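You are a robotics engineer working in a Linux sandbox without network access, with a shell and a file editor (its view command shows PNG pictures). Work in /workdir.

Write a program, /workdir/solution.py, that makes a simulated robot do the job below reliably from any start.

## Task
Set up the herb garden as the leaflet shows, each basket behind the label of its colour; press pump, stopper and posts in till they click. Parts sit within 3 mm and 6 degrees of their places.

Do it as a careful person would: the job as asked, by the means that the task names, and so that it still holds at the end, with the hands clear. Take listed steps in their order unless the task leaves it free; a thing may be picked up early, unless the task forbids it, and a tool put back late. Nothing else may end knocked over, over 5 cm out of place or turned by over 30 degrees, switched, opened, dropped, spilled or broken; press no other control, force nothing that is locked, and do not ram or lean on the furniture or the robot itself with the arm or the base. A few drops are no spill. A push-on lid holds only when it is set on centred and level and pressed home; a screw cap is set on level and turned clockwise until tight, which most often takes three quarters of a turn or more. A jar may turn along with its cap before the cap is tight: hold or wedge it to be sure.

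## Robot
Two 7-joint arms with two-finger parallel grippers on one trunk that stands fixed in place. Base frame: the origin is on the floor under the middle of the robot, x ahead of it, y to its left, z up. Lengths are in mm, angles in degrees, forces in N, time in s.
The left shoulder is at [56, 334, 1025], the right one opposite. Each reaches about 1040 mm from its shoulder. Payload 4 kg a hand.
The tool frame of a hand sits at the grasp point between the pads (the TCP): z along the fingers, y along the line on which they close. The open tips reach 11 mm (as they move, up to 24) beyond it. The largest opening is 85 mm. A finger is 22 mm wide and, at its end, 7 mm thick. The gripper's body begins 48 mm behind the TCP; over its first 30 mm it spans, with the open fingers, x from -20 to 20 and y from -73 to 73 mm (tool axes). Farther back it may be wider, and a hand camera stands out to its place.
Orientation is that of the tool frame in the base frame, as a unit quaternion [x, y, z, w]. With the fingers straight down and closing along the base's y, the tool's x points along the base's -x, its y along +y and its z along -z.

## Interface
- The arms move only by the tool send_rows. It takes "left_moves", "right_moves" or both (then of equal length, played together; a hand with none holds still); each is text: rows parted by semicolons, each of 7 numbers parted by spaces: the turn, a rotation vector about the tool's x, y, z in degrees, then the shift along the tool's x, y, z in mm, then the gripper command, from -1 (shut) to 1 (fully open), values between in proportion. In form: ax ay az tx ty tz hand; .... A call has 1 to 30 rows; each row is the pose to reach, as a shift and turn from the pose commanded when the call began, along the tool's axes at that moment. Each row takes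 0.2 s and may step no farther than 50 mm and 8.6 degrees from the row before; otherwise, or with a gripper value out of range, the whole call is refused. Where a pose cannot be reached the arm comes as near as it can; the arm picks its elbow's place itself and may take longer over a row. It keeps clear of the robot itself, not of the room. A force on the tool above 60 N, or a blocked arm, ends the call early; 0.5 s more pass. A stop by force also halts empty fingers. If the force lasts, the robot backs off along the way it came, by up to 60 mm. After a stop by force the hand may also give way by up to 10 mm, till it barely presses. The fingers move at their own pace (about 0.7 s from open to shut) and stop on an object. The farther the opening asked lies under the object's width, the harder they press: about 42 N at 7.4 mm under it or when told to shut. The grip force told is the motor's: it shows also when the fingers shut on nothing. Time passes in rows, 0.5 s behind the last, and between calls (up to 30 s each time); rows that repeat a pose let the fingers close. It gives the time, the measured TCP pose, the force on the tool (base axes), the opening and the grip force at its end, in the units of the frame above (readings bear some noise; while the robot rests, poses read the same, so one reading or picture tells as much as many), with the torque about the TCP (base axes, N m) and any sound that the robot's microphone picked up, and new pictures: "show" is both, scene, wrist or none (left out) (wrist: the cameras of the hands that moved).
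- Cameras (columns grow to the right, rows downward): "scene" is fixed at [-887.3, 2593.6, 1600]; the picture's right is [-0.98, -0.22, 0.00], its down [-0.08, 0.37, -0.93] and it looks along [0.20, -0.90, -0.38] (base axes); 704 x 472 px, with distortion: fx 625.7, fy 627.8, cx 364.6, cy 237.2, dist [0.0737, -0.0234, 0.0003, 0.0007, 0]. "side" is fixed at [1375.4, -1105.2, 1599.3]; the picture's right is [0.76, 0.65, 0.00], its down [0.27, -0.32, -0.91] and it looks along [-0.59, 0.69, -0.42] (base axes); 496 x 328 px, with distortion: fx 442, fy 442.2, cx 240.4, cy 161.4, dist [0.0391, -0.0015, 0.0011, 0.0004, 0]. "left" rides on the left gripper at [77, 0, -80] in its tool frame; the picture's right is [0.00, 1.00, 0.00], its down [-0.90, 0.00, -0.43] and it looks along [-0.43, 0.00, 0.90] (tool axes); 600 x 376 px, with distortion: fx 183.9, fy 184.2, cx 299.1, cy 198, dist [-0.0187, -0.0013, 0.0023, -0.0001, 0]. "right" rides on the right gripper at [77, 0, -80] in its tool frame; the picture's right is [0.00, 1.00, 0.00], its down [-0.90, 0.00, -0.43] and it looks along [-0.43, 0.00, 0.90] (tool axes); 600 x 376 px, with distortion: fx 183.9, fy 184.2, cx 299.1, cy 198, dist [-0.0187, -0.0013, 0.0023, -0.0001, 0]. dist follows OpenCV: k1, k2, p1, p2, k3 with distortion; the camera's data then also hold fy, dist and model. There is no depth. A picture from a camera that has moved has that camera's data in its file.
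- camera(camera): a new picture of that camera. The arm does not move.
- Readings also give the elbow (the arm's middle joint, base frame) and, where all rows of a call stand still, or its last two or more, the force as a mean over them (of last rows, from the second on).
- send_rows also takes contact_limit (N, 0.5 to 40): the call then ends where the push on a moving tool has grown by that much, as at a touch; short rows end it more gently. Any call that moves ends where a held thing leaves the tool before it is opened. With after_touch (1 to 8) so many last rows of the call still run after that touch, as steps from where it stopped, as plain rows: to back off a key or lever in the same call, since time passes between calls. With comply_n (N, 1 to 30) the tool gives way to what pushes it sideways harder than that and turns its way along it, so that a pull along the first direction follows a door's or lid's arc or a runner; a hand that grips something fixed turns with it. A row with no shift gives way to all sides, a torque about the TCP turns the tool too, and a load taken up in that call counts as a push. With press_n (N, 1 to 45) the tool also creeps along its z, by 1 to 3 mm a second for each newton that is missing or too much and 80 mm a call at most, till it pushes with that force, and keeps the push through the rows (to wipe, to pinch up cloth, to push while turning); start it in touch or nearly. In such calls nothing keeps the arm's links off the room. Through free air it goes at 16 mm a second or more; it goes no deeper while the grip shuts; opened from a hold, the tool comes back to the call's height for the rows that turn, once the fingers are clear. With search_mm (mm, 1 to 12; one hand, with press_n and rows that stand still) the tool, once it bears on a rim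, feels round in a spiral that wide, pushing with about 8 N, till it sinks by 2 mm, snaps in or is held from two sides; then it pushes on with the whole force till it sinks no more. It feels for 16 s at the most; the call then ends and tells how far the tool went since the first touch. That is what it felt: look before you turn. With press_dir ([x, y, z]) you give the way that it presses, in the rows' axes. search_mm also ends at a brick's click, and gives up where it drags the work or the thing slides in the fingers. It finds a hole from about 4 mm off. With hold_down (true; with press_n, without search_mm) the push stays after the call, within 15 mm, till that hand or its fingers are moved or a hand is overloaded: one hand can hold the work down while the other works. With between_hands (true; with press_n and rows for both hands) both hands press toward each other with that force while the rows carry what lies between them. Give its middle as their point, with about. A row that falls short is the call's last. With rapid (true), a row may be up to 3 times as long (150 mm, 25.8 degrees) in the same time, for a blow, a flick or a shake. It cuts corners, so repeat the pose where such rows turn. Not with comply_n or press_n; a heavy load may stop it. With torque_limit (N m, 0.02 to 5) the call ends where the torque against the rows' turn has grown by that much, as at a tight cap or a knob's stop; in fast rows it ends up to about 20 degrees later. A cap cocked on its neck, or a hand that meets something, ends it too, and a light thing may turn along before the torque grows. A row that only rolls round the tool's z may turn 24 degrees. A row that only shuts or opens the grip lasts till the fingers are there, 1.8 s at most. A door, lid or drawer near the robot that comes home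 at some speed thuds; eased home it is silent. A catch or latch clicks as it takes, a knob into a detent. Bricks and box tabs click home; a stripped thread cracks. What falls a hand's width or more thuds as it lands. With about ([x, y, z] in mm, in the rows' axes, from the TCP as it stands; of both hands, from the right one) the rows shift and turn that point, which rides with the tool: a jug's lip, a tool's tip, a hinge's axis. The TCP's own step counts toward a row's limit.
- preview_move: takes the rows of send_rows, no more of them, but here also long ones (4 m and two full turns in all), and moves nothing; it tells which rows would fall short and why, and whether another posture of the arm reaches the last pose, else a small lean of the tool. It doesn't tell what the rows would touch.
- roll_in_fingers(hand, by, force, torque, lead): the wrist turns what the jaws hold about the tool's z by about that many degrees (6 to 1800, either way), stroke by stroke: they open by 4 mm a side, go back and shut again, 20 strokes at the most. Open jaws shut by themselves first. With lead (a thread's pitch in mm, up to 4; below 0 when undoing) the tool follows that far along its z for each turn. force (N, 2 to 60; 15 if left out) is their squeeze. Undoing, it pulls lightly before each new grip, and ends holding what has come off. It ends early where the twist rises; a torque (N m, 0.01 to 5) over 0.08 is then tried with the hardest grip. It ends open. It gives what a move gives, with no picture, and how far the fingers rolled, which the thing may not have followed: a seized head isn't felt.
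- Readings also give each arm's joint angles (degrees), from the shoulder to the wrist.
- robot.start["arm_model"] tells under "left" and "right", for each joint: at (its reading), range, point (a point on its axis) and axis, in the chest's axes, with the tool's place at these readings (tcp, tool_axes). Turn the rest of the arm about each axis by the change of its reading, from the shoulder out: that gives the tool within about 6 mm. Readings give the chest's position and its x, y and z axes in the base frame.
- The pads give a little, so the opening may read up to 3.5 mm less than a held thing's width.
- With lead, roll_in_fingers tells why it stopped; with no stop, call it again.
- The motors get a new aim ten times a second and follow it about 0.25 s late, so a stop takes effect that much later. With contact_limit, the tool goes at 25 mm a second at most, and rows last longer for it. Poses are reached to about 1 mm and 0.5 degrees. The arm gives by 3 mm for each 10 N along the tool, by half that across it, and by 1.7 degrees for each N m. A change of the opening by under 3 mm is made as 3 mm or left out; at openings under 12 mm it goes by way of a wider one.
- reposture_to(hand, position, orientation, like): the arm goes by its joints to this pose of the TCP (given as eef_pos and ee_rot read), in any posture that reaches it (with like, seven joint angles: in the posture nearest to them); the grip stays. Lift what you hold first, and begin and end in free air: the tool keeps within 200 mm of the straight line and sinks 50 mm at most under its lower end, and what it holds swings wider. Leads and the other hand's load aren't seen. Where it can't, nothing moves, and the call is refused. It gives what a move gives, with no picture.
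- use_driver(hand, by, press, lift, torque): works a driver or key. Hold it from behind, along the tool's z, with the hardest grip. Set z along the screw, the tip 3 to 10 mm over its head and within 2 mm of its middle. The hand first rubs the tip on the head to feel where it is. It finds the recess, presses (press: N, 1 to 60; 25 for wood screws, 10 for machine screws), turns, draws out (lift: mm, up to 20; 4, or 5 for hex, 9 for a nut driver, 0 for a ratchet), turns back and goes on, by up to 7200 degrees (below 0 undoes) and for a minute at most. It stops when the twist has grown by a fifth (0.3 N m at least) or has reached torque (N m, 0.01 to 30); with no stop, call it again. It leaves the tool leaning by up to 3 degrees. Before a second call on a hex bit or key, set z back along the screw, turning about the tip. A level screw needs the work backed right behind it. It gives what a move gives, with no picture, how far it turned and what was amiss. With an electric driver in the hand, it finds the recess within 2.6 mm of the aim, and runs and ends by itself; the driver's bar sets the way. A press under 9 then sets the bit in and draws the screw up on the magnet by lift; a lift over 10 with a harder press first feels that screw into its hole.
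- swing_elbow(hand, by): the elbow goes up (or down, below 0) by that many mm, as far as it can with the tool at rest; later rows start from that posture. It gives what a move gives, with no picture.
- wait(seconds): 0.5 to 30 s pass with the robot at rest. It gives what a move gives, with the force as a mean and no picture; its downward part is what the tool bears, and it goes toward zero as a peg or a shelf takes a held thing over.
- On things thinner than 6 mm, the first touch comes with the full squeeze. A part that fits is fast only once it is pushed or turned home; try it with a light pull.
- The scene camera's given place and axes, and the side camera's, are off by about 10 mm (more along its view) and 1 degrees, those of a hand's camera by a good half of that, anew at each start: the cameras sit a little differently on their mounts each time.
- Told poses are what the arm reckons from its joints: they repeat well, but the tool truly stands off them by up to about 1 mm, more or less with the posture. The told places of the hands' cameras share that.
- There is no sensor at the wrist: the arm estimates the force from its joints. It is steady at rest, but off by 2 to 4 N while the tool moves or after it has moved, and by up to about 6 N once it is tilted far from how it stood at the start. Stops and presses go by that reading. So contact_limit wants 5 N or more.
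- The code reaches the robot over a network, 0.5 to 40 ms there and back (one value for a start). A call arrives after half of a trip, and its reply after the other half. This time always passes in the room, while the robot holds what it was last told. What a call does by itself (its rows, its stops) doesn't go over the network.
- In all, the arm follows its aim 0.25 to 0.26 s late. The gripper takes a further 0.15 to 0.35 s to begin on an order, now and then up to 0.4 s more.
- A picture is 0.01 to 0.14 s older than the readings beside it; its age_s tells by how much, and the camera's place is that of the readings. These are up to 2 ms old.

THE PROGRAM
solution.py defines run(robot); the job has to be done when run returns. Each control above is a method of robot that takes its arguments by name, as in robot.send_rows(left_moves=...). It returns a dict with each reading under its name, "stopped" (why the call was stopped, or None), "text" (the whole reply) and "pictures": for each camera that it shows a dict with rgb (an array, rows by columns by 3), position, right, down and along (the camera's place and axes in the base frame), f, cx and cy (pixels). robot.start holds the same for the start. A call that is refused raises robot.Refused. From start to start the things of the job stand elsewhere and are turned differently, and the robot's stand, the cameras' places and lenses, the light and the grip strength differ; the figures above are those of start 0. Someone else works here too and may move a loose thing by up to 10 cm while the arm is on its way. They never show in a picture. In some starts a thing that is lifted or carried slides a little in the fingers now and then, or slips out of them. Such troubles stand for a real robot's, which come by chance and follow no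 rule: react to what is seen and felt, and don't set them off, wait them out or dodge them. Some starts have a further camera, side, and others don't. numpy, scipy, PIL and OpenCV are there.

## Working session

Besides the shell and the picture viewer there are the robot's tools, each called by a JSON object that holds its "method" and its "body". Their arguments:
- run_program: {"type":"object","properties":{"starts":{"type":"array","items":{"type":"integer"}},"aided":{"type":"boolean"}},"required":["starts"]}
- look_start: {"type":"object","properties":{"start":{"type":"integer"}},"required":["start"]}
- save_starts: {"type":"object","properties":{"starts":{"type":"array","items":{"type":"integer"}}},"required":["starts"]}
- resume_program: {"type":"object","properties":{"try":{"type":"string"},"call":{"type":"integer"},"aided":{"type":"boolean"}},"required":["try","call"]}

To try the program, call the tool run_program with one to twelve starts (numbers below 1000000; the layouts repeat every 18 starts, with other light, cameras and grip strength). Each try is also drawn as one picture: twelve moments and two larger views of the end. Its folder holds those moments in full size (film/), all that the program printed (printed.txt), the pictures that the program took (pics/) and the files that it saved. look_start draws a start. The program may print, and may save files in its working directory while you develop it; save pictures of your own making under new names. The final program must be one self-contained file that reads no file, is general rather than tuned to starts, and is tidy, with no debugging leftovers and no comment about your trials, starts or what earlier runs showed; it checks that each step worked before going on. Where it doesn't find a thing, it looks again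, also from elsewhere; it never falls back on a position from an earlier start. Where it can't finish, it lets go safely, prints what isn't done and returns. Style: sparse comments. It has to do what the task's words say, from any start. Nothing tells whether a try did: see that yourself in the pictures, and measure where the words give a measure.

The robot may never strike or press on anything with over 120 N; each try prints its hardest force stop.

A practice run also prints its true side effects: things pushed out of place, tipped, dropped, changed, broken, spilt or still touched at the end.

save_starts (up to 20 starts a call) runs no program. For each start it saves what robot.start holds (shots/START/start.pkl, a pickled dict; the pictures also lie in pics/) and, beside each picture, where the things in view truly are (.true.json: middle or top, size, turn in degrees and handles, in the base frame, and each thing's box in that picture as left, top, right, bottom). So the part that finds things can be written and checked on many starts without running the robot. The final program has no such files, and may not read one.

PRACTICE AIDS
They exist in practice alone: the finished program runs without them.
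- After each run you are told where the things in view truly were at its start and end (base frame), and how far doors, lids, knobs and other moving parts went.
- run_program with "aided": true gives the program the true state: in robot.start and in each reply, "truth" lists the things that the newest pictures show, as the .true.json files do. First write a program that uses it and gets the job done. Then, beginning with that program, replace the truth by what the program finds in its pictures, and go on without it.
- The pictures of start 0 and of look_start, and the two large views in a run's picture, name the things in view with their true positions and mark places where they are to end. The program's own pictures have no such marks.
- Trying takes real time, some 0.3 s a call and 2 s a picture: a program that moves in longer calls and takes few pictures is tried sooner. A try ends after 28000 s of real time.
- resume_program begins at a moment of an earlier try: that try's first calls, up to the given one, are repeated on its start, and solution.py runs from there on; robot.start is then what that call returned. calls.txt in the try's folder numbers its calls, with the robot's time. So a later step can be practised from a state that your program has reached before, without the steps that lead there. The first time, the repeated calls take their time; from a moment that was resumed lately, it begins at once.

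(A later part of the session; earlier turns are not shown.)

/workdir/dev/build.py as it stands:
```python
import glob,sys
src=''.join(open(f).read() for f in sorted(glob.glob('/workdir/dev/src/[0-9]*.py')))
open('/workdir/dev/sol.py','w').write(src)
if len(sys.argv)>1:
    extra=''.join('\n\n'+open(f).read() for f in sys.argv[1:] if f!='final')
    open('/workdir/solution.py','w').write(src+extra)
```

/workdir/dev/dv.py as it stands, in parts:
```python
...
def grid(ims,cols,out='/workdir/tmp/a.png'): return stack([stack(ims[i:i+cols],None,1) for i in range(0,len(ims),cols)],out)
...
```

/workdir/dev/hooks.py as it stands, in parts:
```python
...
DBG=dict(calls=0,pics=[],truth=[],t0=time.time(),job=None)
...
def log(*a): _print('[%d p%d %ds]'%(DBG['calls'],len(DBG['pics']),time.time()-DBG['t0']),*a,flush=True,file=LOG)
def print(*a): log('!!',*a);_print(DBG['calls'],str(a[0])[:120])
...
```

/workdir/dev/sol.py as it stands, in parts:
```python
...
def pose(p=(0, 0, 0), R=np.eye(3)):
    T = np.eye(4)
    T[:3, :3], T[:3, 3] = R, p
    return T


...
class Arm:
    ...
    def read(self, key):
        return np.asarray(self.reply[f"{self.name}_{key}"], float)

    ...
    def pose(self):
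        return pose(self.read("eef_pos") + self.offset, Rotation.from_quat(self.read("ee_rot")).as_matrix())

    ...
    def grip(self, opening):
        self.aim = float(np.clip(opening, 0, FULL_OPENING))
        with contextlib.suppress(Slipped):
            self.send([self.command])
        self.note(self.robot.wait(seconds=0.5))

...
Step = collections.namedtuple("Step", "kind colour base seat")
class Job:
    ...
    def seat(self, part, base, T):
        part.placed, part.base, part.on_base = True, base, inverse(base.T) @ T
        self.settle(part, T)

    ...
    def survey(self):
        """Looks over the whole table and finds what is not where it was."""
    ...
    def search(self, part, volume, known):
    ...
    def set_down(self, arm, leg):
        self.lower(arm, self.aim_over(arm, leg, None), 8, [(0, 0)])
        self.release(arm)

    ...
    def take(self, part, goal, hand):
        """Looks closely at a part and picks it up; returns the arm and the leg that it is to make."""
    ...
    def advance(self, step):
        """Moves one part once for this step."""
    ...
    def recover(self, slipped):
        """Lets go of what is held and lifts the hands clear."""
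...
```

```bash
cd /workdir && ls runs/041_start226/pics | grep png | tr '\n' ' ' | cut -c 900-; echo; ls runs/041_start227/pics | grep png | tr '\n' ' '| cut -c 900-; echo; grep -n -B14 -A2 "left the\|left the fingers" runs/040_start216/log.txt | cut -c1-220 | head -60
```

```text
 344_right.png 359_right.png 369_right.png 372_right.png 377_left.png 381_left.png 384_left.png 391_left.png 400_left.png 404_left.png 407_left.png 410_left.png 413_left.png 433_left.png 442_left.png 445_left.png 451_right.png 454_right.png 457_right.png 468_right.png 480_left.png 483_left.png 486_left.png 489_left.png 492_left.png 495_left.png 498_left.png 501_left.png 507_right.png 510_right.png 513_right.png 516_right.png 519_right.png 522_right.png 525_right.png 528_right.png 532_right.png 535_right.png 538_right.png 541_right.png 544_right.png 552_right.png 573_right.png 576_right.png 579_right.png 586_right.png 599_right.png 602_right.png 605_right.png 608_right.png 611_right.png 618_right.png 628_right.png 631_right.png 636_left.png 639_left.png 642_left.png 645_left.png 648_left.png 651_left.png 654_left.png 657_left.png 663_right.png 666_right.png 669_right.png 672_right.png 675_right.png 678_right.png 681_right.png 684_right.png 

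.png 354_right.png 369_right.png 379_right.png 382_right.png 385_right.png 388_right.png 391_right.png 400_right.png 409_right.png 412_right.png 418_left.png 421_left.png 424_left.png 437_left.png 440_left.png 443_left.png 446_left.png 449_left.png 452_left.png 455_left.png 458_left.png 464_right.png 467_right.png 470_right.png 473_right.png 476_right.png 479_right.png 482_right.png 485_right.png 491_left.png 494_left.png 497_left.png 504_left.png 514_left.png 517_left.png 522_right.png 525_right.png 528_right.png 545_right.png 554_right.png 557_right.png 561_right.png 564_right.png 567_right.png 575_right.png 587_right.png 590_right.png 594_right.png 601_right.png 616_right.png 619_right.png 622_right.png 626_right.png 629_right.png 636_right.png 645_right.png 648_right.png 653_left.png 657_left.png 660_left.png 663_left.png 666_left.png 669_left.png 672_left.png 675_left.png 680_right.png 683_right.png 686_right.png 689_right.png 692_right.png 695_right.png 698_right.png 701_right.png 

99-[396 p79 789s]   picked c14 tilt29 tw30 d442 last w 44.0/44.6 f 2.7 [-14  49 -21 108  33   0   1] dome 0.74/134
100-[399 p80 797s]   inhand [-0.  -0.1 -0. ] [ 0.  -0.1  0. ] 0.85  
101-[399 p80 797s]   over tilt30 tw13 d672 [ 21  65 -34  47  33  45  -1] tank 0.70/287 deck 0.71/217 basket 0.00/0 
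102-[401 p80 802s]    down left 1.1 xy [0.1 0.2] load [1.2 0.6 1.4] w 44.0 
103-[411 p82 817s]   CONFIRM dome True [-0.6  0.3  0.6] mis 1.0 dome 0.76/190 
104-[417 p84 825s] INSPECT dome right [ 638.9 -322.2  735. ]  dome 0.58/228
105-[422 p85 832s]    down left 0.2 xy [ 0.  -0.2] load [-1.   1.3 -0.8] w 64.8 
106-[424 p85 834s]     grip 43.6: 44.4 f 0.4
107-[428 p85 837s]     grip 43.2: 44.0 f 2.0
108-[432 p85 842s]     grip 42.9: 43.2 f 6.6
109-[432 p85 842s]   picked c14 tilt29 tw75 d523 last w 43.2/44.6 f 6.6 [-45  71 -58  90  43  36  45] dome 0.70/144
110-[435 p86 850s]   inhand [-0.2 -0.  -0.2] [-0.   0.2 -0. ] 0.75  
111-[435 p86 851s]   over tilt29 tw17 d646 [ 12  62 -40  57  37  42  -2] tank 0.68/299 deck 0.68/232 basket 0.00/0 
112-[437 p86 857s]    down left 1.5 xy [ 0.2 -0. ] load [-0.6  1.2  2. ] w 44.4 
113:[438 p86 861s]    stop stopped in row 1 (right hand): the held thing left the tool; the commanded pose is now the measured one heard None
114:[438 p86 861s] !! dome: it has left the fingers
115-[493 p102 928s] stock [] [] steps left 4 
116-[501 p104 950s]   CONFIRM dome True [-0.1 -0.6  0.8] mis 1.0 dome 0.88/192 
```

```bash
cd /workdir && for f in runs/0{29,33,35,36,39,40}_start*/log.txt; do [ -f $f ] && grep -n "left the tool\|left the fingers" $f | head -4 | while IFS=: read n rest; do echo "$f:$n $(head -$n $f | grep INSPECT | tail -1 | cut -c1-60) | $(head -$n $f | grep picked | tail -1 | cut -c1-90) | ${rest:0:60}"; done; done; echo; cat runs/0{33,35,36,39,40}_start*/log.txt | awk '/INSPECT/{k=$5; if($5=="green"||$5=="purple"||$5=="yellow")k="basket"} /picked/{n[k]++} END{for(k in n)print k,n[k]}'
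```

```text
runs/029_start35/log.txt:7 [64 p18 188s] INSPECT pump left [596.9 239.3 744.3] err[-1.1 | [72 p20 205s]   picked c27 tilt-30 tw41 d659 STAGE w 40.0/40.0 f 31.3 [ -9  69 -20  54  -2 | [74 p20 215s]    stop stopped in row 24 (left hand): the hel
runs/029_start35/log.txt:8 [64 p18 188s] INSPECT pump left [596.9 239.3 744.3] err[-1.1 | [72 p20 205s]   picked c27 tilt-30 tw41 d659 STAGE w 40.0/40.0 f 31.3 [ -9  69 -20  54  -2 | [74 p20 215s] !! pump: it has left the fingers
runs/029_start7/log.txt:108 [402 p87 835s] INSPECT dome left [564.7   0.6 746.6] err[-0. | [381 p82 788s]   picked c18 tilt-22 tw67 d624 last w 22.8/23.7 f 1.8 [ -3  63 -25  65   2  | [416 p88 862s]    stop stopped in row 1 (left hand): the hel
runs/033_start28/log.txt:107 [463 p98 997s] INSPECT dome right [ 595.2 -323.   746.2] err | [440 p93 946s]   picked c12 tilt19 tw2 d679 last w 43.6/44.6 f 3.3 [ 35  73 -41  46  50  5 | [485 p99 1055s]    stop stopped in row 1 (right hand): the h
runs/033_start47/log.txt:13 [89 p22 303s] INSPECT pump right [ 580.9 -365.5  749.8] err[ | [96 p23 315s]   picked c12 tilt20 tw-31 d433 last w 40.0/40.0 f 32.9 [ 10  42  11 111  16  | [98 p23 318s]    stop stopped in row 6 (right hand): the hel
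runs/033_start47/log.txt:14 [89 p22 303s] INSPECT pump right [ 580.9 -365.5  749.8] err[ | [96 p23 315s]   picked c12 tilt20 tw-31 d433 last w 40.0/40.0 f 32.9 [ 10  42  11 111  16  | [98 p23 318s] !! pump: it has left the fingers
runs/033_start47/log.txt:123 [505 p101 1122s] INSPECT dome left [ 517.4 -158.7  741.9] er | [482 p96 1060s]   picked c12 tilt22 tw-18 d553 last w 44.4/44.6 f 3.0 [-20  54  16  84 -50 | [511 p102 1140s]    stop stopped in row 1 (left hand): the h
runs/035_start22/log.txt:113 [405 p79 975s] INSPECT dome left [ 575.  -275.1  746.4] err[ | [385 p74 931s]   picked c11 tilt9 tw7 d664 last w 44.5/44.6 f 3.0 [ 24  69 -37  52  42  59 | [423 p80 1026s]    stop stopped in row 1 (left hand): the he
runs/035_start38/log.txt:55 [273 p63 635s] INSPECT yellow basket right [ 731.8 -153.1  7 | [280 p64 649s]   picked c12 tilt19 tw1 d596 last w 36.5/36.8 f 20.1 [10 53 -8 74 11 34 -5] | [282 p64 654s]    stop stopped in row 9 (right hand): the he
runs/035_start38/log.txt:56 [273 p63 635s] INSPECT yellow basket right [ 731.8 -153.1  7 | [280 p64 649s]   picked c12 tilt19 tw1 d596 last w 36.5/36.8 f 20.1 [10 53 -8 74 11 34 -5] | [282 p64 654s] !! basket: it has left the fingers
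runs/035_start53/log.txt:111 [405 p78 1038s] INSPECT dome right [ 626.9 -228.3  747. ] er | [382 p73 973s]   picked c12 tilt10 tw-1 d636 last w 44.4/44.6 f 2.7 [43 60 -1 62  1 48  1] | [419 p79 1075s]    stop stopped in row 1 (right hand): the h
runs/036_start46/log.txt:126 [440 p84 1061s] INSPECT dome right [ 593.4 -324.1  746.9] er | [451 p85 1086s]   picked c12 tilt19 tw-20 d431 last w 43.5/44.6 f 5.6 [ 11  43  10 111  -1 | [457 p86 1111s]    stop stopped in row 1 (right hand): the h
runs/036_start46/log.txt:127 [440 p84 1061s] INSPECT dome right [ 593.4 -324.1  746.9] er | [451 p85 1086s]   picked c12 tilt19 tw-20 d431 last w 43.5/44.6 f 5.6 [ 11  43  10 111  -1 | [457 p86 1111s] !! dome: it has left the fingers
runs/036_start55/log.txt:110 [457 p97 1102s] INSPECT dome left [ 623.4 -233.6  745.9] err | [437 p92 1061s]   picked c11 tilt9 tw-2 d494 last w 43.5/44.6 f 2.8 [10 46 -6 98  8 27 -4] | [471 p98 1134s]    stop stopped in row 1 (left hand): the he
runs/036_start55/log.txt:113 [457 p97 1102s] INSPECT dome left [ 623.4 -233.6  745.9] err | [437 p92 1061s]   picked c11 tilt9 tw-2 d494 last w 43.5/44.6 f 2.8 [10 46 -6 98  8 27 -4] | [479 p98 1155s]    stop stopped in row 1 (left hand): the he
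runs/036_start55/log.txt:118 [457 p97 1102s] INSPECT dome left [ 623.4 -233.6  745.9] err | [480 p98 1159s]   picked c13 tilt29 tw-15 d648 last w 41.1/44.6 f 30.2 [ 35  66 -16  58  1 | [483 p99 1169s] !! dome: it has left the fingers
runs/036_start55/log.txt:126 [542 p117 1257s] INSPECT dome right [ 695.2 -316.6  738. ] e | [549 p118 1270s]   picked c15 tilt18 tw-48 d541 last w 44.4/44.6 f 3.2 [  2  52   5  87 -1 | [555 p119 1292s]    stop stopped in row 4 (right hand): the 
runs/036_start72/log.txt:114 [446 p84 1119s] INSPECT dome right [ 637.9 -321.4  735.3] er | [457 p85 1139s]   picked c14 tilt29 tw89 d558 last w 44.5/44.6 f 3.2 [-43  72 -56  82  32  | [459 p85 1141s]    stop stopped in row 1 (right hand): the h
runs/036_start72/log.txt:115 [446 p84 1119s] INSPECT dome right [ 637.9 -321.4  735.3] er | [457 p85 1139s]   picked c14 tilt29 tw89 d558 last w 44.5/44.6 f 3.2 [-43  72 -56  82  32  | [459 p85 1141s] !! dome: it has left the fingers
runs/039_start200/log.txt:99 [407 p87 831s] INSPECT dome left [582.6   7.5 746.4]  dome 0 | [385 p82 779s]   picked c14 tilt30 tw0 d678 last w 22.9/23.6 f 1.5 [  2  73 -42  47  56  4 | [421 p88 860s]    stop stopped in row 1 (left hand): the hel
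runs/039_start213/log.txt:100 [366 p72 814s] INSPECT dome right [576.3  13.6 746.8]  dome  | [346 p67 771s]   picked c13 tilt10 tw-72 d636 last w 22.8/23.9 f 1.5 [ -1  57   6  62   5  | [376 p73 838s]    stop stopped in row 1 (right hand): the he
runs/039_start213/log.txt:111 [397 p78 877s] INSPECT dome right [ 578.3 -458.1  746.5]  do | [377 p73 840s]   picked c12 tilt19 tw12 d521 last w 44.4/44.6 f 3.0 [ 21  51 -17  92  26   | [411 p79 912s]    stop stopped in row 1 (right hand): the he
runs/039_start215/log.txt:13 [86 p22 275s] INSPECT pump left [593.7  -9.7 749.3]  pump 0. | [93 p23 286s]   picked c13 tilt20 tw38 d547 last w 39.9/40.0 f 32.9 [ 39  51   1  86  24   | [95 p23 288s]    stop stopped in row 5 (left hand): the held
runs/039_start215/log.txt:14 [86 p22 275s] INSPECT pump left [593.7  -9.7 749.3]  pump 0. | [93 p23 286s]   picked c13 tilt20 tw38 d547 last w 39.9/40.0 f 32.9 [ 39  51   1  86  24   | [95 p23 288s] !! pump: it has left the fingers
runs/040_start216/log.txt:113 [417 p84 825s] INSPECT dome right [ 638.9 -322.2  735. ]  do | [432 p85 842s]   picked c14 tilt29 tw75 d523 last w 43.2/44.6 f 6.6 [-45  71 -58  90  43   | [438 p86 861s]    stop stopped in row 1 (right hand): the he
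runs/040_start216/log.txt:114 [417 p84 825s] INSPECT dome right [ 638.9 -322.2  735. ]  do | [432 p85 842s]   picked c14 tilt29 tw75 d523 last w 43.2/44.6 f 6.6 [-45  71 -58  90  43   | [438 p86 861s] !! dome: it has left the fingers
runs/040_start217/log.txt:7 [64 p18 221s] INSPECT pump left [662.3 278.  744.8]  pump 0. | [71 p19 243s]   picked c32 tilt0 tw8 d608 STAGE w 39.9/40.0 f 39.9 [ -4  58 -17  70  18  5 | [73 p19 249s]    stop stopped in row 21 (left hand): the hel
runs/040_start217/log.txt:8 [64 p18 221s] INSPECT pump left [662.3 278.  744.8]  pump 0. | [71 p19 243s]   picked c32 tilt0 tw8 d608 STAGE w 39.9/40.0 f 39.9 [ -4  58 -17  70  18  5 | [73 p19 249s] !! pump: it has left the fingers
runs/040_start220/log.txt:103 [401 p78 814s] INSPECT dome left [ 574.2 -272.9  745.7]  dom | [380 p73 778s]   picked c11 tilt9 tw-7 d658 last w 43.5/44.6 f 3.0 [ 21  70 -42  54  44  5 | [415 p79 839s]    stop stopped in row 1 (left hand): the hel
runs/040_start221/log.txt:95 [417 p87 796s] INSPECT dome left [600.5  60.1 746. ]  dome 0 | [394 p82 757s]   picked c14 tilt30 tw-31 d672 last w 22.8/23.6 f 2.8 [ 18  67   1  49  23  | [427 p88 813s]    stop stopped in row 1 (left hand): the hel

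basket 88
pump 47
stopper 31
deck 36
dome 98
post 58
plug 88
bar 32
```

```bash
cd /workdir && python - <<'EOF'
import glob,re
for f in sorted(glob.glob('runs/03[5-9]_start*/log.txt')+glob.glob('runs/040_start*/log.txt')):
    if '037' in f or '038' in f: continue
    k=None;row=[]
    for l in open(f):
        if 'INSPECT' in l:
            if row: print(f[5:17],' '.join(row))
            k=l.split()[4];row=[]
        if k!='dome': continue
        m=re.search(r'grip (\S+): (\S+) f (\S+)',l)
        if m: row.append('%s:%s/%s'%m.groups())
        if 'picked' in l: row.append('| '+re.search(r'tilt\S+',l)[0]);picked=1
        m=re.search(r'down left (\S+).*w (\S+)',l)
        if m and any('|' in r for r in row): row.append('down w'+m[2])
        if 'left the' in l: row.append('LEFT' if '!!' in l else 'left(%s)'%re.search(r'row \d+',l)[0])
EOF
```

```text
035_start22/ 43.2:44.5/3.0 | tilt9 down w44.9
035_start22/ 43.6:43.9/1.9 43.2:44.5/1.9 42.9:43.9/2.4 left(row 1) 42.5:43.6/4.1 | tilt20 down w43.9
035_start22/ 43.6:43.9/2.8 | tilt30 down w43.9
035_start25/ | tilt9 down w44.4
035_start25/ 43.6:44.1/1.7 43.2:44.1/1.1 42.9:43.8/2.1 42.5:43.8/2.7 | tilt19 down w43.8
035_start25/ 43.6:44.4/1.9 43.2:44.4/0.6 42.9:44.1/2.2 42.5:44.1/3.3 | tilt30 down w44.1
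035_start32/ 43.2:44.2/2.7 | tilt10 down w44.5
035_start32/ 43.6:44.5/1.9 43.2:44.5/2.2 42.9:44.2/3.3 | tilt20 down w44.8
035_start32/ 43.6:44.5/1.8 43.2:43.5/5.4 | tilt30 down w43.5
035_start38/ 43.2:44.5/1.9 42.9:44.2/3.2 | tilt9 down w44.2
035_start38/ 43.6:44.5/3.3 | tilt30 down w44.8
035_start38/ 43.6:44.5/2.8 | tilt19 down w44.5
035_start53/ | tilt10 down w44.4
035_start53/ 43.6:43.9/1.7 43.2:44.4/1.0 left(row 1) 42.9:43.9/2.3 42.5:44.9/0.1 42.2:43.6/4.6 | tilt20 down w44.4
035_start53/ 43.6:43.9/1.2 43.2:43.6/1.0 42.9:43.6/2.1 42.5:43.6/2.6 | tilt20 down w43.6
035_start53/ 43.6:44.4/1.5 43.2:44.4/2.7 | tilt-80 down w44.4
035_start53/ 43.6:44.4/1.0 43.2:44.4/2.5 42.9:43.9/2.6 | tilt19 down w44.4
035_start74/ 43.2:44.4/1.2 42.9:43.9/2.4 42.5:43.9/3.9 | tilt10 down w44.4
035_start74/ 43.6:44.4/2.9 | tilt30 down w44.9
035_start74/ 43.6:44.4/2.0 43.2:44.4/3.0 | tilt20 down w44.9
036_start42/ 43.2:43.5/6.3 | tilt19 down w43.5
036_start42/ 43.6:44.1/2.0 43.2:44.5/1.3 42.9:44.1/2.7 | tilt19 down w44.1
036_start42/ 43.6:44.1/2.1 43.2:43.5/5.7 | tilt19 down w43.5
036_start46/ | tilt9 down w44.9
036_start46/ 43.6:44.0/1.3 43.2:44.0/1.1 42.9:43.5/2.0 42.5:43.5/3.4 | tilt19 down w44.0
036_start46/ 43.6:44.4/2.2 43.2:43.5/5.6 | tilt19 down w44.4 left(row 1) LEFT
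036_start53/ | tilt9 down w44.9
036_start53/ 43.6:44.4/1.8 43.2:44.4/1.4 42.9:43.9/2.2 42.5:43.9/3.0 | tilt19 down w43.9
036_start53/ 43.6:43.9/1.6 43.2:43.9/0.9 42.9:43.6/2.0 42.5:43.6/2.6 | tilt19 down w43.6
036_start53/ 43.6:44.4/2.7 | tilt-80 down w44.4
036_start53/ 43.6:44.4/2.8 | tilt19 down w44.4
036_start55/ 43.2:44.0/1.5 42.9:43.5/2.8 | tilt9 down w43.5
036_start55/ 43.6:44.4/1.7 43.2:44.4/1.2 left(row 1) 42.9:44.4/1.8 42.5:44.9/0.1 left(row 1) 42.2:41.1/30.2 | tilt29 LEFT
036_start55/ 43.6:44.4/3.2 | tilt18 left(row 4) LEFT
036_start55/ 43.6:44.4/0.4 43.2:44.0/1.8 42.9:44.0/2.9 | tilt20 down w44.0
036_start55/ 43.6:44.0/2.2 43.2:44.4/1.1 42.9:44.0/1.8 42.5:44.0/3.2 | tilt-80 down w44.0
036_start55/ 43.6:44.4/2.5 43.2:44.4/1.2 42.9:44.0/3.9 | tilt19 left(row 1) LEFT
036_start55/ 43.6:44.4/2.1 43.2:44.4/1.0 42.9:44.9/0.1 left(row 1) 42.5:44.0/4.1 | tilt20 down w44.0
036_start68/ 43.2:43.9/2.6 | tilt10 down w43.9
036_start68/ 43.6:44.5/1.5 43.2:44.5/2.5 42.9:43.9/3.8 | tilt20 down w43.9
036_start68/ 43.6:44.5/2.1 43.2:44.5/3.0 | tilt30 down w44.5
036_start72/ 43.2:44.5/2.1 42.9:44.1/3.3 | tilt10 down w44.8
036_start72/ 43.6:44.1/2.3 43.2:44.5/1.7 42.9:45.6/0.1 42.5:44.8/0.1 42.2:44.5/0.0 41.8:43.3/7.1 | tilt29 down w43.3
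036_start72/ 43.6:44.8/1.3 43.2:44.5/3.2 | tilt29 left(row 1) LEFT
036_start72/ 43.6:44.5/1.4 43.2:44.5/2.6 | tilt29 down w44.8
039_start200 43.2:44.5/0.9 left(row 1) 42.9:43.9/2.0 42.5:44.5/0.2 42.2:43.2/7.2 | tilt10 down w43.2
039_start200 43.6:44.5/2.9 | tilt29 down w44.8
039_start200 43.6:44.5/3.2 | tilt20 down w44.5
039_start207 43.2:44.4/1.8 42.9:44.1/2.6 | tilt9 down w44.1
039_start207 43.6:44.4/2.6 | tilt20 down w44.4
039_start207 43.6:44.4/0.2 43.2:44.1/1.5 42.9:44.1/2.4 42.5:43.5/3.3 | tilt20 down w43.5
039_start212 43.2:44.1/2.8 | tilt10 down w44.1
039_start212 43.6:44.5/1.8 43.2:44.5/2.7 | tilt19 down w44.5
039_start212 43.6:44.5/3.0 | tilt30 down w44.9
039_start213 left(row 1) 43.2:44.4/3.0 | tilt19 down w44.8
039_start213 43.6:44.0/1.8 43.2:44.0/0.6 left(row 1) 42.9:43.6/3.1 | tilt20 down w43.6
039_start213 43.6:44.0/2.5 43.2:44.0/3.2 | tilt9 down w44.0
039_start214 43.2:44.4/3.2 | tilt36 down w44.4
039_start214 43.6:44.0/1.6 43.2:44.0/1.0 42.9:43.7/3.2 | tilt29 down w43.7
039_start214 43.6:44.4/4.2 | tilt20 down w44.8
039_start215 43.2:44.3/2.8 | tilt10 down w44.3
039_start215 43.6:44.3/0.9 43.2:44.1/2.2 42.9:44.1/3.3 | tilt19 down w44.3
039_start215 43.6:44.1/0.5 43.2:44.1/1.5 42.9:43.7/2.5 42.5:43.7/3.2 | tilt20 down w43.7
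039_start215 43.6:44.7/1.6 43.2:44.3/2.5 42.9:44.3/3.1 | tilt-80 down w44.3
039_start215 43.6:44.7/1.1 43.2:44.3/2.5 42.9:44.3/2.7 | tilt20 down w44.3
040_start216 | tilt10 down w44.8
040_start216 43.6:44.0/2.7 | tilt29 down w44.0
040_start216 43.6:44.4/0.4 43.2:44.0/2.0 42.9:43.2/6.6 | tilt29 down w44.4 left(row 1) LEFT
040_start217 43.2:43.8/1.4 42.9:44.1/0.8 42.5:43.8/2.6 | tilt9 down w43.8
040_start217 43.6:44.8/1.4 43.2:45.5/0.1 42.9:44.1/4.6 | tilt29 down w44.8
040_start217 43.6:44.4/1.1 43.2:44.1/2.7 | tilt42 down w43.8
040_start219 43.2:44.1/3.1 | tilt10 down w44.5
040_start219 43.6:44.1/1.2 43.2:44.1/1.0 42.9:43.7/2.2 42.5:43.7/3.1 | tilt19 down w43.7
040_start219 43.6:44.5/3.4 | tilt19 down w44.9
040_start220 43.2:44.1/1.0 42.9:43.5/2.1 42.5:43.5/3.0 | tilt9 down w43.5
040_start220 43.6:44.5/2.1 43.2:44.5/1.4 left(row 1) 42.9:44.5/2.9 | tilt20 down w44.5
040_start220 43.6:44.5/2.0 43.2:44.5/2.9 | tilt30 down w44.5
040_start221 left(row 1) 43.2:45.2/0.0 42.9:43.6/6.6 | tilt20 down w43.6
040_start221 43.6:44.4/0.9 43.2:44.4/2.2 42.9:44.0/3.2 | tilt20 down w44.0
040_start221 43.6:44.0/1.4 43.2:44.0/1.1 42.9:43.6/1.6 42.5:43.6/2.7 | tilt9 down w44.0
040_start222 43.2:44.5/1.7 42.9:44.1/3.3 | tilt19 down w44.1
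040_start222 43.6:44.1/2.5 43.2:44.5/1.4 42.9:44.1/2.4 42.5:44.1/2.9 | tilt20 down w44.1
040_start222 43.6:44.5/2.0 43.2:44.5/1.2 42.9:44.1/2.2 42.5:44.1/3.1 | tilt19 down w44.1
```

```bash
cd /workdir && sed -n '418,436p' runs/041_start227/calls.txt | tr '\n' ';'; echo; sed -n '455,476p' runs/041_start226/calls.txt | tr '\n' ';'; cd dev; python - <<'EOF'
from dv import *
f=lambda s,n:np.array(Image.open(f'/workdir/runs/041_start{s}/pics/{n}.png'))[...,:3]
grid([f(227,'421_left'),f(227,'424_left'),f(227,'443_left'),f(227,'491_left'),f(226,'468_right'),f(226,'532_right')],2)
EOF
```

```text
418 558.9 s preview_move;419 563.6 s send_rows;420 563.6 s preview_move;421 565.6 s send_rows;422 565.6 s camera;423 565.6 s preview_move;424 567.8 s send_rows;425 567.9 s camera;426 567.9 s preview_move;427 570.1 s send_rows;428 570.1 s camera;429 570.1 s preview_move;430 572.1 s send_rows;431 572.1 s camera;432 572.2 s preview_move;433 574.9 s send_rows;434 574.9 s camera;435 575.0 s preview_move;436 578.5 s send_rows;
455 587.8 s preview_move;456 590.6 s send_rows;457 590.6 s camera;458 590.6 s preview_move;459 593.1 s send_rows;460 593.2 s camera;461 593.2 s preview_move;462 597.9 s send_rows;463 598.0 s preview_move;464 599.9 s send_rows;465 599.9 s camera;466 599.9 s preview_move;467 602.1 s send_rows;468 602.2 s camera;469 602.2 s preview_move;470 604.4 s send_rows;471 604.4 s camera;472 604.4 s preview_move;473 606.4 s send_rows;474 606.4 s camera;475 606.4 s preview_move;476 609.1 s send_rows;
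```

View /workdir/tmp/a.png

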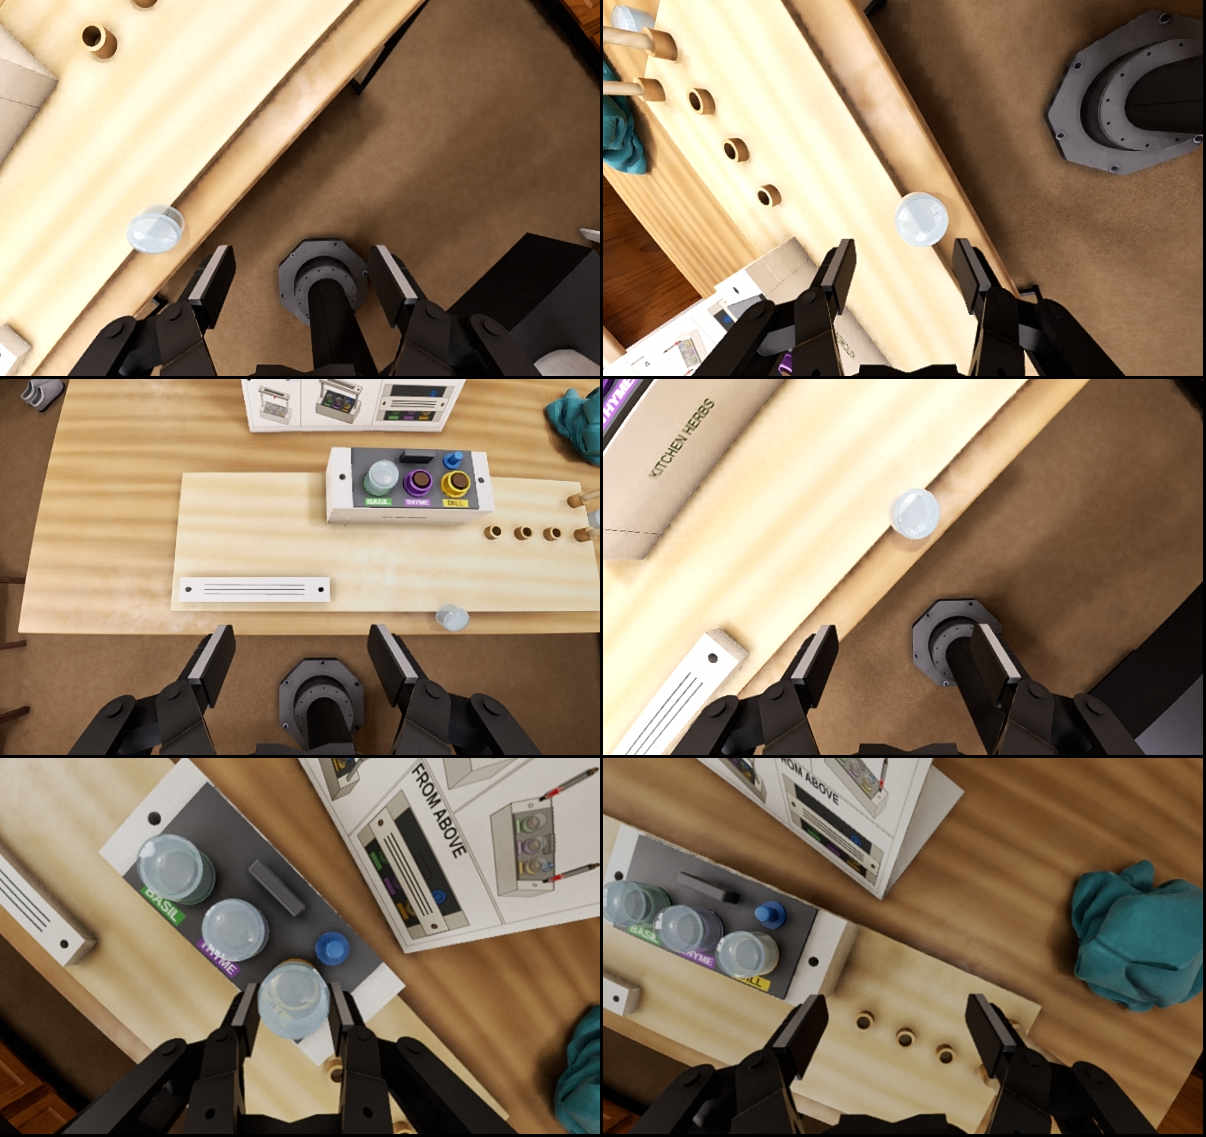

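```bash
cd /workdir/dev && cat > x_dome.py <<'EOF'
UNDER=[3]
def _pinch(self,width,force):
    self.grip(width-UNDER[0]);log('PINCH under',UNDER[0],'w %.1f f %.1f'%(self.opening,self.read('grip_force')))
Arm.pinch=_pinch
_ease=Arm.ease
def ease(self):
    j=DBG['job']
    if j.held: log('  AT EASE w %.1f f %.1f'%(self.opening,self.read('grip_force')))
    _ease(self)
Arm.ease=ease
def work(job):
    job.survey()
    for b in job.baskets: job.seat(b,job.tank,b.T)
    job.tank.riders=[]
    job.refit=lambda *a,**k:None
    domes=[p for p in job.parts if p.kind=='dome']
    job.steps=lambda:[]
    for n,under in enumerate((3,4,5,3,4,5,2.5,3.5,4.5)):
        UNDER[0]=under
        step=Step('dome',None,job.baskets[n%3],pose(39*Z))
        try:
            job.advance(step)
            for d in domes:
                if d.placed:
                    d.placed=False;job.set_down(*job.take(d,None,'right'))
        except (Setback,job.robot.Refused) as e:
            print(str(e));job.recover(isinstance(e,Slipped));job.survey()
Job.work=work
EOF
python build.py hooks.py x_dome.py
```

```text
(no output)
```

{"method": "run_program", "body": {"starts": [0,10,13], "aided": true}}

```text
start 0: the program ran to its end; ended at 844 s after 587 calls; force stops 0; side effects: none; picture: runs/043_start0/film.png
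truly, at the start (base frame, mm): grow deck middle [740.0, 415.0, 746.0], turned -90.0 degrees; basil basket middle [775.0, -112.0, 756.0], turned 5.0 degrees; peat plug middle [675.0, -82.0, 755.0], turned -13.0 degrees; clear dome middle [531.0, 56.0, 747.0], turned -124.0 degrees; thyme basket middle [765.0, -197.0, 756.0], turned -90.0 degrees; peat plug middle [850.0, -84.0, 743.0], turned -42.0 degrees; clear dome middle [640.0, -253.0, 747.0], turned -7.0 degrees; dill basket middle [765.0, -53.0, 756.0], turned -90.0 degrees; peat plug middle [685.0, -190.0, 755.0], turned -90.0 degrees; clear dome middle [639.0, -321.0, 735.0], turned 75.0 degrees; light bar middle [537.0, 251.0, 740.0], turned -81.0 degrees; water pump middle [639.0, 253.0, 745.0], turned 113.0 degrees; filler stopper middle [656.0, 460.0, 743.0], turned 152.0 degrees; lamp post middle [760.0, -263.0, 801.0], turned -90.0 degrees; lamp post middle [685.0, -263.0, 801.0], turned -90.0 degrees; garden board middle [670.0, 135.0, 735.0], turned -90.0 degrees
truly, at the end (base frame, mm): grow deck middle [740.0, 415.0, 746.0], turned -90.0 degrees; basil basket middle [775.0, -112.0, 756.0], turned 4.0 degrees; peat plug middle [648.0, -66.0, 742.0], turned 75.0 degrees; clear dome middle [645.0, 37.0, 747.0], turned -104.0 degrees; thyme basket middle [574.0, 2.0, 750.0], turned -53.0 degrees; peat plug middle [850.0, -84.0, 743.0], turned -42.0 degrees; clear dome middle [611.0, 22.0, 754.0], turned -59.0 degrees; dill basket middle [582.0, -151.0, 751.0], turned -73.0 degrees; peat plug middle [685.0, -190.0, 755.0], turned -90.0 degrees; clear dome middle [640.0, -119.0, 747.0], turned -119.0 degrees; light bar middle [537.0, 251.0, 740.0], turned -81.0 degrees; water pump middle [639.0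, 253.0, 745.0], turned 113.0 degrees; filler stopper middle [656.0, 460.0, 743.0], turned 152.0 degrees; lamp post middle [760.0, -263.0, 801.0], turned -90.0 degrees; lamp post middle [685.0, -263.0, 801.0], turned -90.0 degrees
166 the dome cannot be taken
298 the dome is not in its place
414 the dome is not where it was
473 the dome is not where it was
532 the dome is not where it was
587 The herb garden is set up.

start 10: the program ran to its end; ended at 870 s after 617 calls; force stops 0; side effects: none; picture: runs/043_start10/film.png
truly, at the start (base frame, mm): grow deck middle [740.0, 315.0, 746.0], turned -90.0 degrees; basil basket middle [765.0, -225.0, 756.0], turned -90.0 degrees; peat plug middle [822.0, -150.0, 743.0], turned 25.0 degrees; clear dome middle [581.0, 100.0, 747.0], turned -62.0 degrees; thyme basket middle [765.0, -297.0, 756.0], turned -90.0 degrees; peat plug middle [654.0, -195.0, 755.0], turned -177.0 degrees; clear dome middle [595.0, -245.0, 747.0], turned -90.0 degrees; dill basket middle [765.0, -153.0, 756.0], turned -90.0 degrees; peat plug middle [613.0, -413.0, 743.0], turned 168.0 degrees; clear dome middle [595.0, -325.0, 747.0], turned -90.0 degrees; light bar middle [570.0, 305.0, 740.0], turned -90.0 degrees; water pump middle [648.0, 324.0, 745.0], turned 175.0 degrees; filler stopper middle [654.0, 371.0, 743.0], turned -177.0 degrees; lamp post middle [760.0, -363.0, 801.0], turned -90.0 degrees; lamp post middle [685.0, -363.0, 801.0], turned -90.0 degrees; garden board middle [670.0, 35.0, 735.0], turned -90.0 degrees
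truly, at the end (base frame, mm): grow deck middle [740.0, 315.0, 746.0], turned -90.0 degrees; basil basket middle [599.0, -100.0, 751.0], turned -66.0 degrees; peat plug middle [822.0, -150.0, 743.0], turned 25.0 degrees; clear dome middle [616.0, 29.0, 755.0], turned -60.0 degrees; thyme basket middle [584.0, 12.0, 750.0], turned -60.0 degrees; peat plug middle [625.0, -194.0, 742.0], turned -137.0 degrees; clear dome middle [656.0, -67.0, 747.0], turned -47.0 degrees; dill basket middle [568.0, -265.0, 750.0], turned -94.0 degrees; peat plug middle [613.0, -413.0, 743.0], turned 168.0 degrees; clear dome middle [602.0, -266.0, 754.0], turned -91.0 degrees; light bar middle [570.0, 305.0, 740.0], turned -90.0 degrees; water pump middle [647.0, 324.0, 745.0], turned 175.0 degrees; filler stopper middle [654.0, 371.0, 743.0], turned -177.0 degrees; lamp post middle [760.0, -363.0, 801.0], turned -90.0 degrees; lamp post middle [685.0, -363.0, 801.0], turned -90.0 degrees
167 the dome is not where it was
278 the dome is not where it was
383 the right arm fell short
444 the dome is not where it was
503 the dome is not where it was
562 the dome is not where it was
617 The herb garden is set up.

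start 13: the program ran to its end; ended at 920 s after 657 calls; force stops 0; side effects: none; picture: runs/043_start13/film.png
truly, at the start (base frame, mm): grow deck middle [740.0, 415.0, 746.0], turned -90.0 degrees; basil basket middle [765.0, -125.0, 756.0], turned -90.0 degrees; peat plug middle [859.0, -45.0, 743.0], turned 57.0 degrees; clear dome middle [567.0, 120.0, 747.0], turned -137.0 degrees; thyme basket middle [765.0, -197.0, 756.0], turned -90.0 degrees; peat plug middle [703.0, -105.0, 755.0], turned -66.0 degrees; clear dome middle [620.0, -142.0, 747.0], turned 148.0 degrees; dill basket middle [765.0, -53.0, 756.0], turned -90.0 degrees; peat plug middle [673.0, -319.0, 730.0], turned 1.0 degrees; clear dome middle [576.0, -236.0, 747.0], turned -34.0 degrees; light bar middle [566.0, 494.0, 740.0], turned 95.0 degrees; water pump middle [634.0, 367.0, 745.0], turned -85.0 degrees; filler stopper middle [590.0, 292.0, 743.0], turned -60.0 degrees; lamp post middle [760.0, -263.0, 801.0], turned -90.0 degrees; lamp post middle [685.0, -263.0, 801.0], turned -90.0 degrees; garden board middle [670.0, 135.0, 735.0], turned -90.0 degrees
truly, at the end (base frame, mm): grow deck middle [740.0, 415.0, 746.0], turned -90.0 degrees; basil basket middle [595.0, -75.0, 750.0], turned -94.0 degrees; peat plug middle [859.0, -45.0, 743.0], turned 57.0 degrees; clear dome middle [616.0, 8.0, 747.0], turned 44.0 degrees; thyme basket middle [767.0, -197.0, 756.0], turned -90.0 degrees; peat plug middle [679.0, -83.0, 742.0], turned 77.0 degrees; clear dome middle [614.0, -124.0, 747.0], turned 38.0 degrees; dill basket middle [549.0, -164.0, 750.0], turned -71.0 degrees; peat plug middle [673.0, -319.0, 730.0], turned 1.0 degrees; clear dome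 middle [767.0, -196.0, 794.0], turned -110.0 degrees; light bar middle [566.0, 494.0, 740.0], turned 95.0 degrees; water pump middle [634.0, 367.0, 745.0], turned -85.0 degrees; filler stopper middle [590.0, 292.0, 743.0], turned -60.0 degrees; lamp post middle [760.0, -263.0, 801.0], turned -90.0 degrees; lamp post middle [685.0, -263.0, 801.0], turned -90.0 degrees
239 the dome is not in its place
304 the dome cannot be taken
403 the right arm fell short
496 the dome is not in its place
599 the dome is not in its place
657 The herb garden is set up.
```

```bash
cd /workdir && for s in 0 10 13; do echo == $s; grep -v "inhand\|over tilt\|reposture\|stock\|preview" runs/043_start$s/log.txt | sed 's/^\[\([0-9]*\)[^]]*\] */\1 /' | cut -c1-118 | awk '/INSPECT/{printf "\n%s %s %s %s %s | ",$1,$5,$6,$7,$8;next} /PINCH/{printf "U%s w%s f%s ",$4,$6,$8;next} /picked/{printf "%s ",$4;next} /down left/{printf "[dn %s] ",$4;next} /AT EASE/{printf "E w%s f%s ",$5,$7;next} /CONFIRM/{printf "%s",substr($0,5,50);next} {printf "%s ",substr($0,1,60)}'; echo; done
```

```text
== 0

62 [530.9 56.8 746.5] err[-0.1 | [dn -0.6] U3 w43.2 f7.0 tilt20 [dn 1.3] E w44.8 f12.5 ONFIRM dome True [-0.2  0.7  0.7] mis 1.0 dome 0.7
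90 [ 775. -109.8 786.3] | [dn 0.1] U3 w44.0 f6.6 tilt30 [dn 1.9] E w44.8 f10.8 
113 [571.8 -5.4 746.7] err[-0.2 | [dn -0.4] U4 w43.2 f6.5 tilt10 [dn 1.6] E w43.2 f4.7 CONFIRM dome True [0.2 1.  0.3] mis 1.8 dome 0.61/
141 [ 765.5 -194.4 785.9] | [dn -0.3] U4 w44.8 f16.8 tilt30 [dn 5.9] E w44.4 f17.6 
166 [645. 38.6 735.3] err[ | 166 !! the dome cannot be taken 
225 [ 640.3 -251.1 746.8] | [dn -0.4] U3 w43.2 f6.6 tilt19 [dn 1.7] E w43.2 f6.8 CONFIRM dome True [-0.6  0.3  0.4] mis 0.9 dome 0.
253 [ 774.2 -109.8 786.1] | [dn -0.5] U3 w44.4 f12.4 tilt30 [dn 1.0] E w44.4 f11.0 
275 [ 571. -154.3 745.6] | [dn -0.1] U4 w43.2 f6.2 tilt69 [dn 1.3] E w43.2 f6.7 298 !! the dome is not in its place 
360 [ 639.2 -319. 735.2] | [dn -0.2] U5 w42.8 f9.4 tilt19 [dn 1.3] E w44.0 f15.5 CONFIRM dome True [-0.9 -0.  -0.1] mis 1.0 dome 0.
388 [764.1 -51.3 786.3] err[0.1 | [dn -0.0] U5 w44.0 f19.8 tilt30 [dn 4.6] E w43.2 f19.7 414 !! the dome is not where it was 473 !! the dome is not where it was 532 !! the dome is not where it was 587 !! The herb garden is set up. 587 end cpu 237 rss 576 
== 10

62 [581.6 101.4 747.7] err[0.6 | [dn -0.2] U3 w43.6 f5.6 tilt9 [dn 2.8] E w43.6 f6.1 ONFIRM dome True [0.3 0.3 1. ] mis 1.3 dome 0.67/1
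90 [ 766.2 -223.5 786.9] | [dn -0.7] U3 w44.8 f12.0 tilt29 [dn 3.0] E w44.8 f12.7 
112 [571.4 0.4 747.6] err[0.4 | [dn -0.5] U4 w43.2 f10.1 tilt10 [dn 2.8] E w44.8 f16.2 CONFIRM dome True [0.5 0.6 1.4] mis 1.7 dome 0.69/
140 [ 766.3 -295.4 787.2] | [dn -0.4] U4 w44.8 f19.7 tilt30 [dn 3.8] E w44.8 f18.6 167 !! the dome is not where it was 
226 [ 595.9 -243.9 747.5] | [dn -0.0] U3 w43.6 f5.1 tilt9 [dn 2.3] E w44.5 f8.5 CONFIRM dome True [0.2 0.5 1. ] mis 1.4 dome 0.65/
254 [ 766.1 -222.8 786.8] | [dn 0.2] U3 w44.5 f8.8 tilt30 [dn 2.8] E w43.2 f5.9 278 !! the dome is not where it was 
337 [ 596.3 -323.2 747.5] | [dn -0.5] U5 w42.8 f10.6 tilt9 [dn 0.1] E w43.9 f16.6 CONFIRM dome True [0.  0.4 1. ] mis 1.2 dome 0.76/
365 [ 765.8 -151.4 787.5] | [dn -0.3] U5 w44.5 f19.6 tilt29 [dn -3.6] E w43.2 f18.3 383 !! the right arm fell short 444 !! the dome is not where it was 503 !! the dome is not where it was 562 !! the dome is not where it was 617 !! The herb garden is set up. 617 end cpu 266 rss 583 
== 13

62 [ 574.8 -237. 747.5] | [dn -0.1] U3 w43.6 f5.9 tilt9 [dn 2.1] E w44.3 f9.0 ONFIRM dome True [-0.6  0.1  0.5] mis 1.0 dome 0.7
90 [ 763.6 -126. 786.1] | [dn -0.8] U3 w44.3 f7.5 tilt30 [dn -0.1] E w43.2 f6.4 
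115 [633. 14.5 753.5] err[-0. | [dn -0.2] U4 w45.7 f16.1 tilt13 [dn 11.6] E w43.2 f10.3 [dn 10.6] E w43.2 f9.1 [dn 10.2] E w43.2 f9.5 [dn 9.4] E w43.2 f9.3 [dn 9.1] E w43.2 f9.3 [dn 8.2] E w43.2 f8.8 [dn 7.4] E w43.2 f8.8 CONFIRM dome False [ 1.6  1.  -3. ] mis 3.7 dome 0
166 [ 618.9 -142.5 746.7] | [dn -0.8] U5 w42.8 f9.8 tilt20 [dn 1.3] E w42.8 f10.6 CONFIRM dome True [0.1 0.2 0.4] mis 0.6 dome 0.79/
194 [764.4 -53.5 786.4] err[-1.6 | [dn 0.2] U5 w42.8 f9.9 tilt30 [dn 18.6] E w43.9 f13.4 E w43.9 f13.4 
217 [580.6 -15.3 774. ] | [dn 0.1] U3 w44.3 f8.1 tilt-3 [dn -1.1] E w44.3 f8.5 239 !! the dome is not in its place CONFIRM dome False [ 1.1  0.5 -3.1] mis 3.4 dome 0
304 [ 765.6 -197.3 794. | 304 !! the dome cannot be taken 
363 [565.9 119.4 746.6] err[-1.1 | [dn -0.1] U5 w43.2 f12.0 tilt19 [dn 1.4] E w44.6 f17.6 CONFIRM dome True [ 0.6  0.9 -0.9] mis 2.0 dome 0.
391 [764.8 -53.6 786.8] err[-1.2 | [dn 0.3] U5 w44.6 f18.5 tilt29 403 !! the right arm fell short E w85.3 f0.1 E w44.6 f18.2 [dn 4.9] E w44.6 f18.4 
474 [ 595. -138.9 754. | [dn 0.2] U2.5 w43.6 f4.2 tilt-5 [dn -0.4] E w43.6 f4.3 496 !! the dome is not in its place 
555 right [553.8 -31.8 750.6] | [dn 0.2] tilt5 [dn 3.5] E w35.6 f17.4 
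577 [ 764.5 -124.6 746.2] | [dn 0.1] U4.5 w43.2 f8.4 tilt60 [dn 0.6] E w43.2 f7.6 599 !! the dome is not in its place 657 !! The herb garden is set up. 657 end cpu 301 rss 571 
```

```bash
cd /workdir/dev && cat ed.py && cat t_fall.py
```

```text
import glob
class F:
    def __init__(s,n): s.p=n if '.' in n else glob.glob('/workdir/dev/src/%s*'%n)[0];s.s=open(s.p).read()
    def rep(s,a,b):
        assert s.s.count(a)==1,(s.s.count(a),a)
        s.s=s.s.replace(a,b);s.save()
    def span(s,a,b,new):
        assert s.s.count(a)==1,(s.s.count(a),a)
        i=s.s.index(a);j=s.s.index(b,i) if b else len(s.s)
        s.s=s.s[:i]+new+s.s[j:];s.save()
    def save(s): open(s.p,'w').write(s.s)
from dv import *
rng=np.random.default_rng(int(sys.argv[1]))
ATT={'pump':[(0,0),(0,90),(90,0),(0,143)],'stopper':[(0,0),(0,53),(0,117),(0,180)],'basket':[(0,0),(0,73),(0,180)],'plug':[(0,0),(0,85.6),(0,180)],'dome':[(0,0),(0,180)],'post':[(0,90)],'bar':[(0,0),(0,90),(0,180)],'deck':[(0,0),(0,167)]}
def job(layout,kind):
    if layout==14: layout=13
    j=Job(R0)
    for k,c,T in pickle.load(open(f'/workdir/tmp/det{layout}.pkl','rb')):
        next(p for p in j.parts if (p.kind,p.colour)==(k,c) and p.T is None).T=T
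    skip=rng.integers(3 if kind in('basket','plug','dome') else 2 if kind=='post' else 1)
    for s in j.steps():
        p=next((p for p in j.others() if (p.kind,p.colour)==s[:2] and not p.placed),None)
        if p is None: return job((layout+1)%18,kind)
        if s.kind==kind:
            if not skip: return j,p,s
            skip-=1
        j.seat(p,s.base,s.base.T@s.seat)
def drop(j,p,att,region):
    for _ in range(300):
        R=turn(rng.uniform(0,360)*Z)@turn((*att,0));t=j.tank.T
        xy={'board':to_world(j.board.T,vec(rng.uniform(-135,135),rng.uniform(-420,420),12)),'table':vec(rng.uniform(490,860),rng.uniform(-520,520),TABLE_Z),
            'tank':to_world(t,vec(rng.uniform(-40,40),rng.uniform(-90,90),6)),'deck':to_world(t,vec(rng.uniform(-45,45),rng.uniform(-100,100),69))}[region]
        T=pose(xy-R@p.shape.centre,R);T[2,3]=xy[2]-(p.shape.hull@R[2]).min();q=p.at(shifted(T,2*Z))
        if support_gap(q,j.others(p))>0.5: p.T=T;return True
for kind in sys.argv[3:]:
    kind,_,only=kind.partition(':')
    for att in ATT[kind][int(only or 0):]:
        for region in ['board','table']+(['tank'] if kind=='pump' else ['deck'] if kind in('stopper','basket','plug','dome') else []):
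            out=[]
            for n in range(int(sys.argv[2])):
                j,p,s=job(rng.integers(18),kind);goal=s.base.T@s.seat
                if not drop(j,p,att,region): continue
                c=p.centre;r='L'
                for k in range(1,6):
                    leg=j.plan(p,goal)
                    if not leg:
                        alone=route(p,goal,[o for o in j.others(p) if o.placed or o.kind in('tank','board')])
                        r='(%s%d %d,%d y%d)'%('room' if alone else 'X',k,c[0],c[1]-j.tank.T[1,3],np.degrees(np.arctan2(p.T[1,2],p.T[0,2])));break
                    if leg.last: r=str(k);break
                    p.T=leg.target
                    if abs(angle(p.T[:3,2],Z)-30)<1: p.T=pose((*p.T[:2,3],BOARD_Z))
                out.append(r)
            print(kind,att,region,' '.join(out),flush=True)
```

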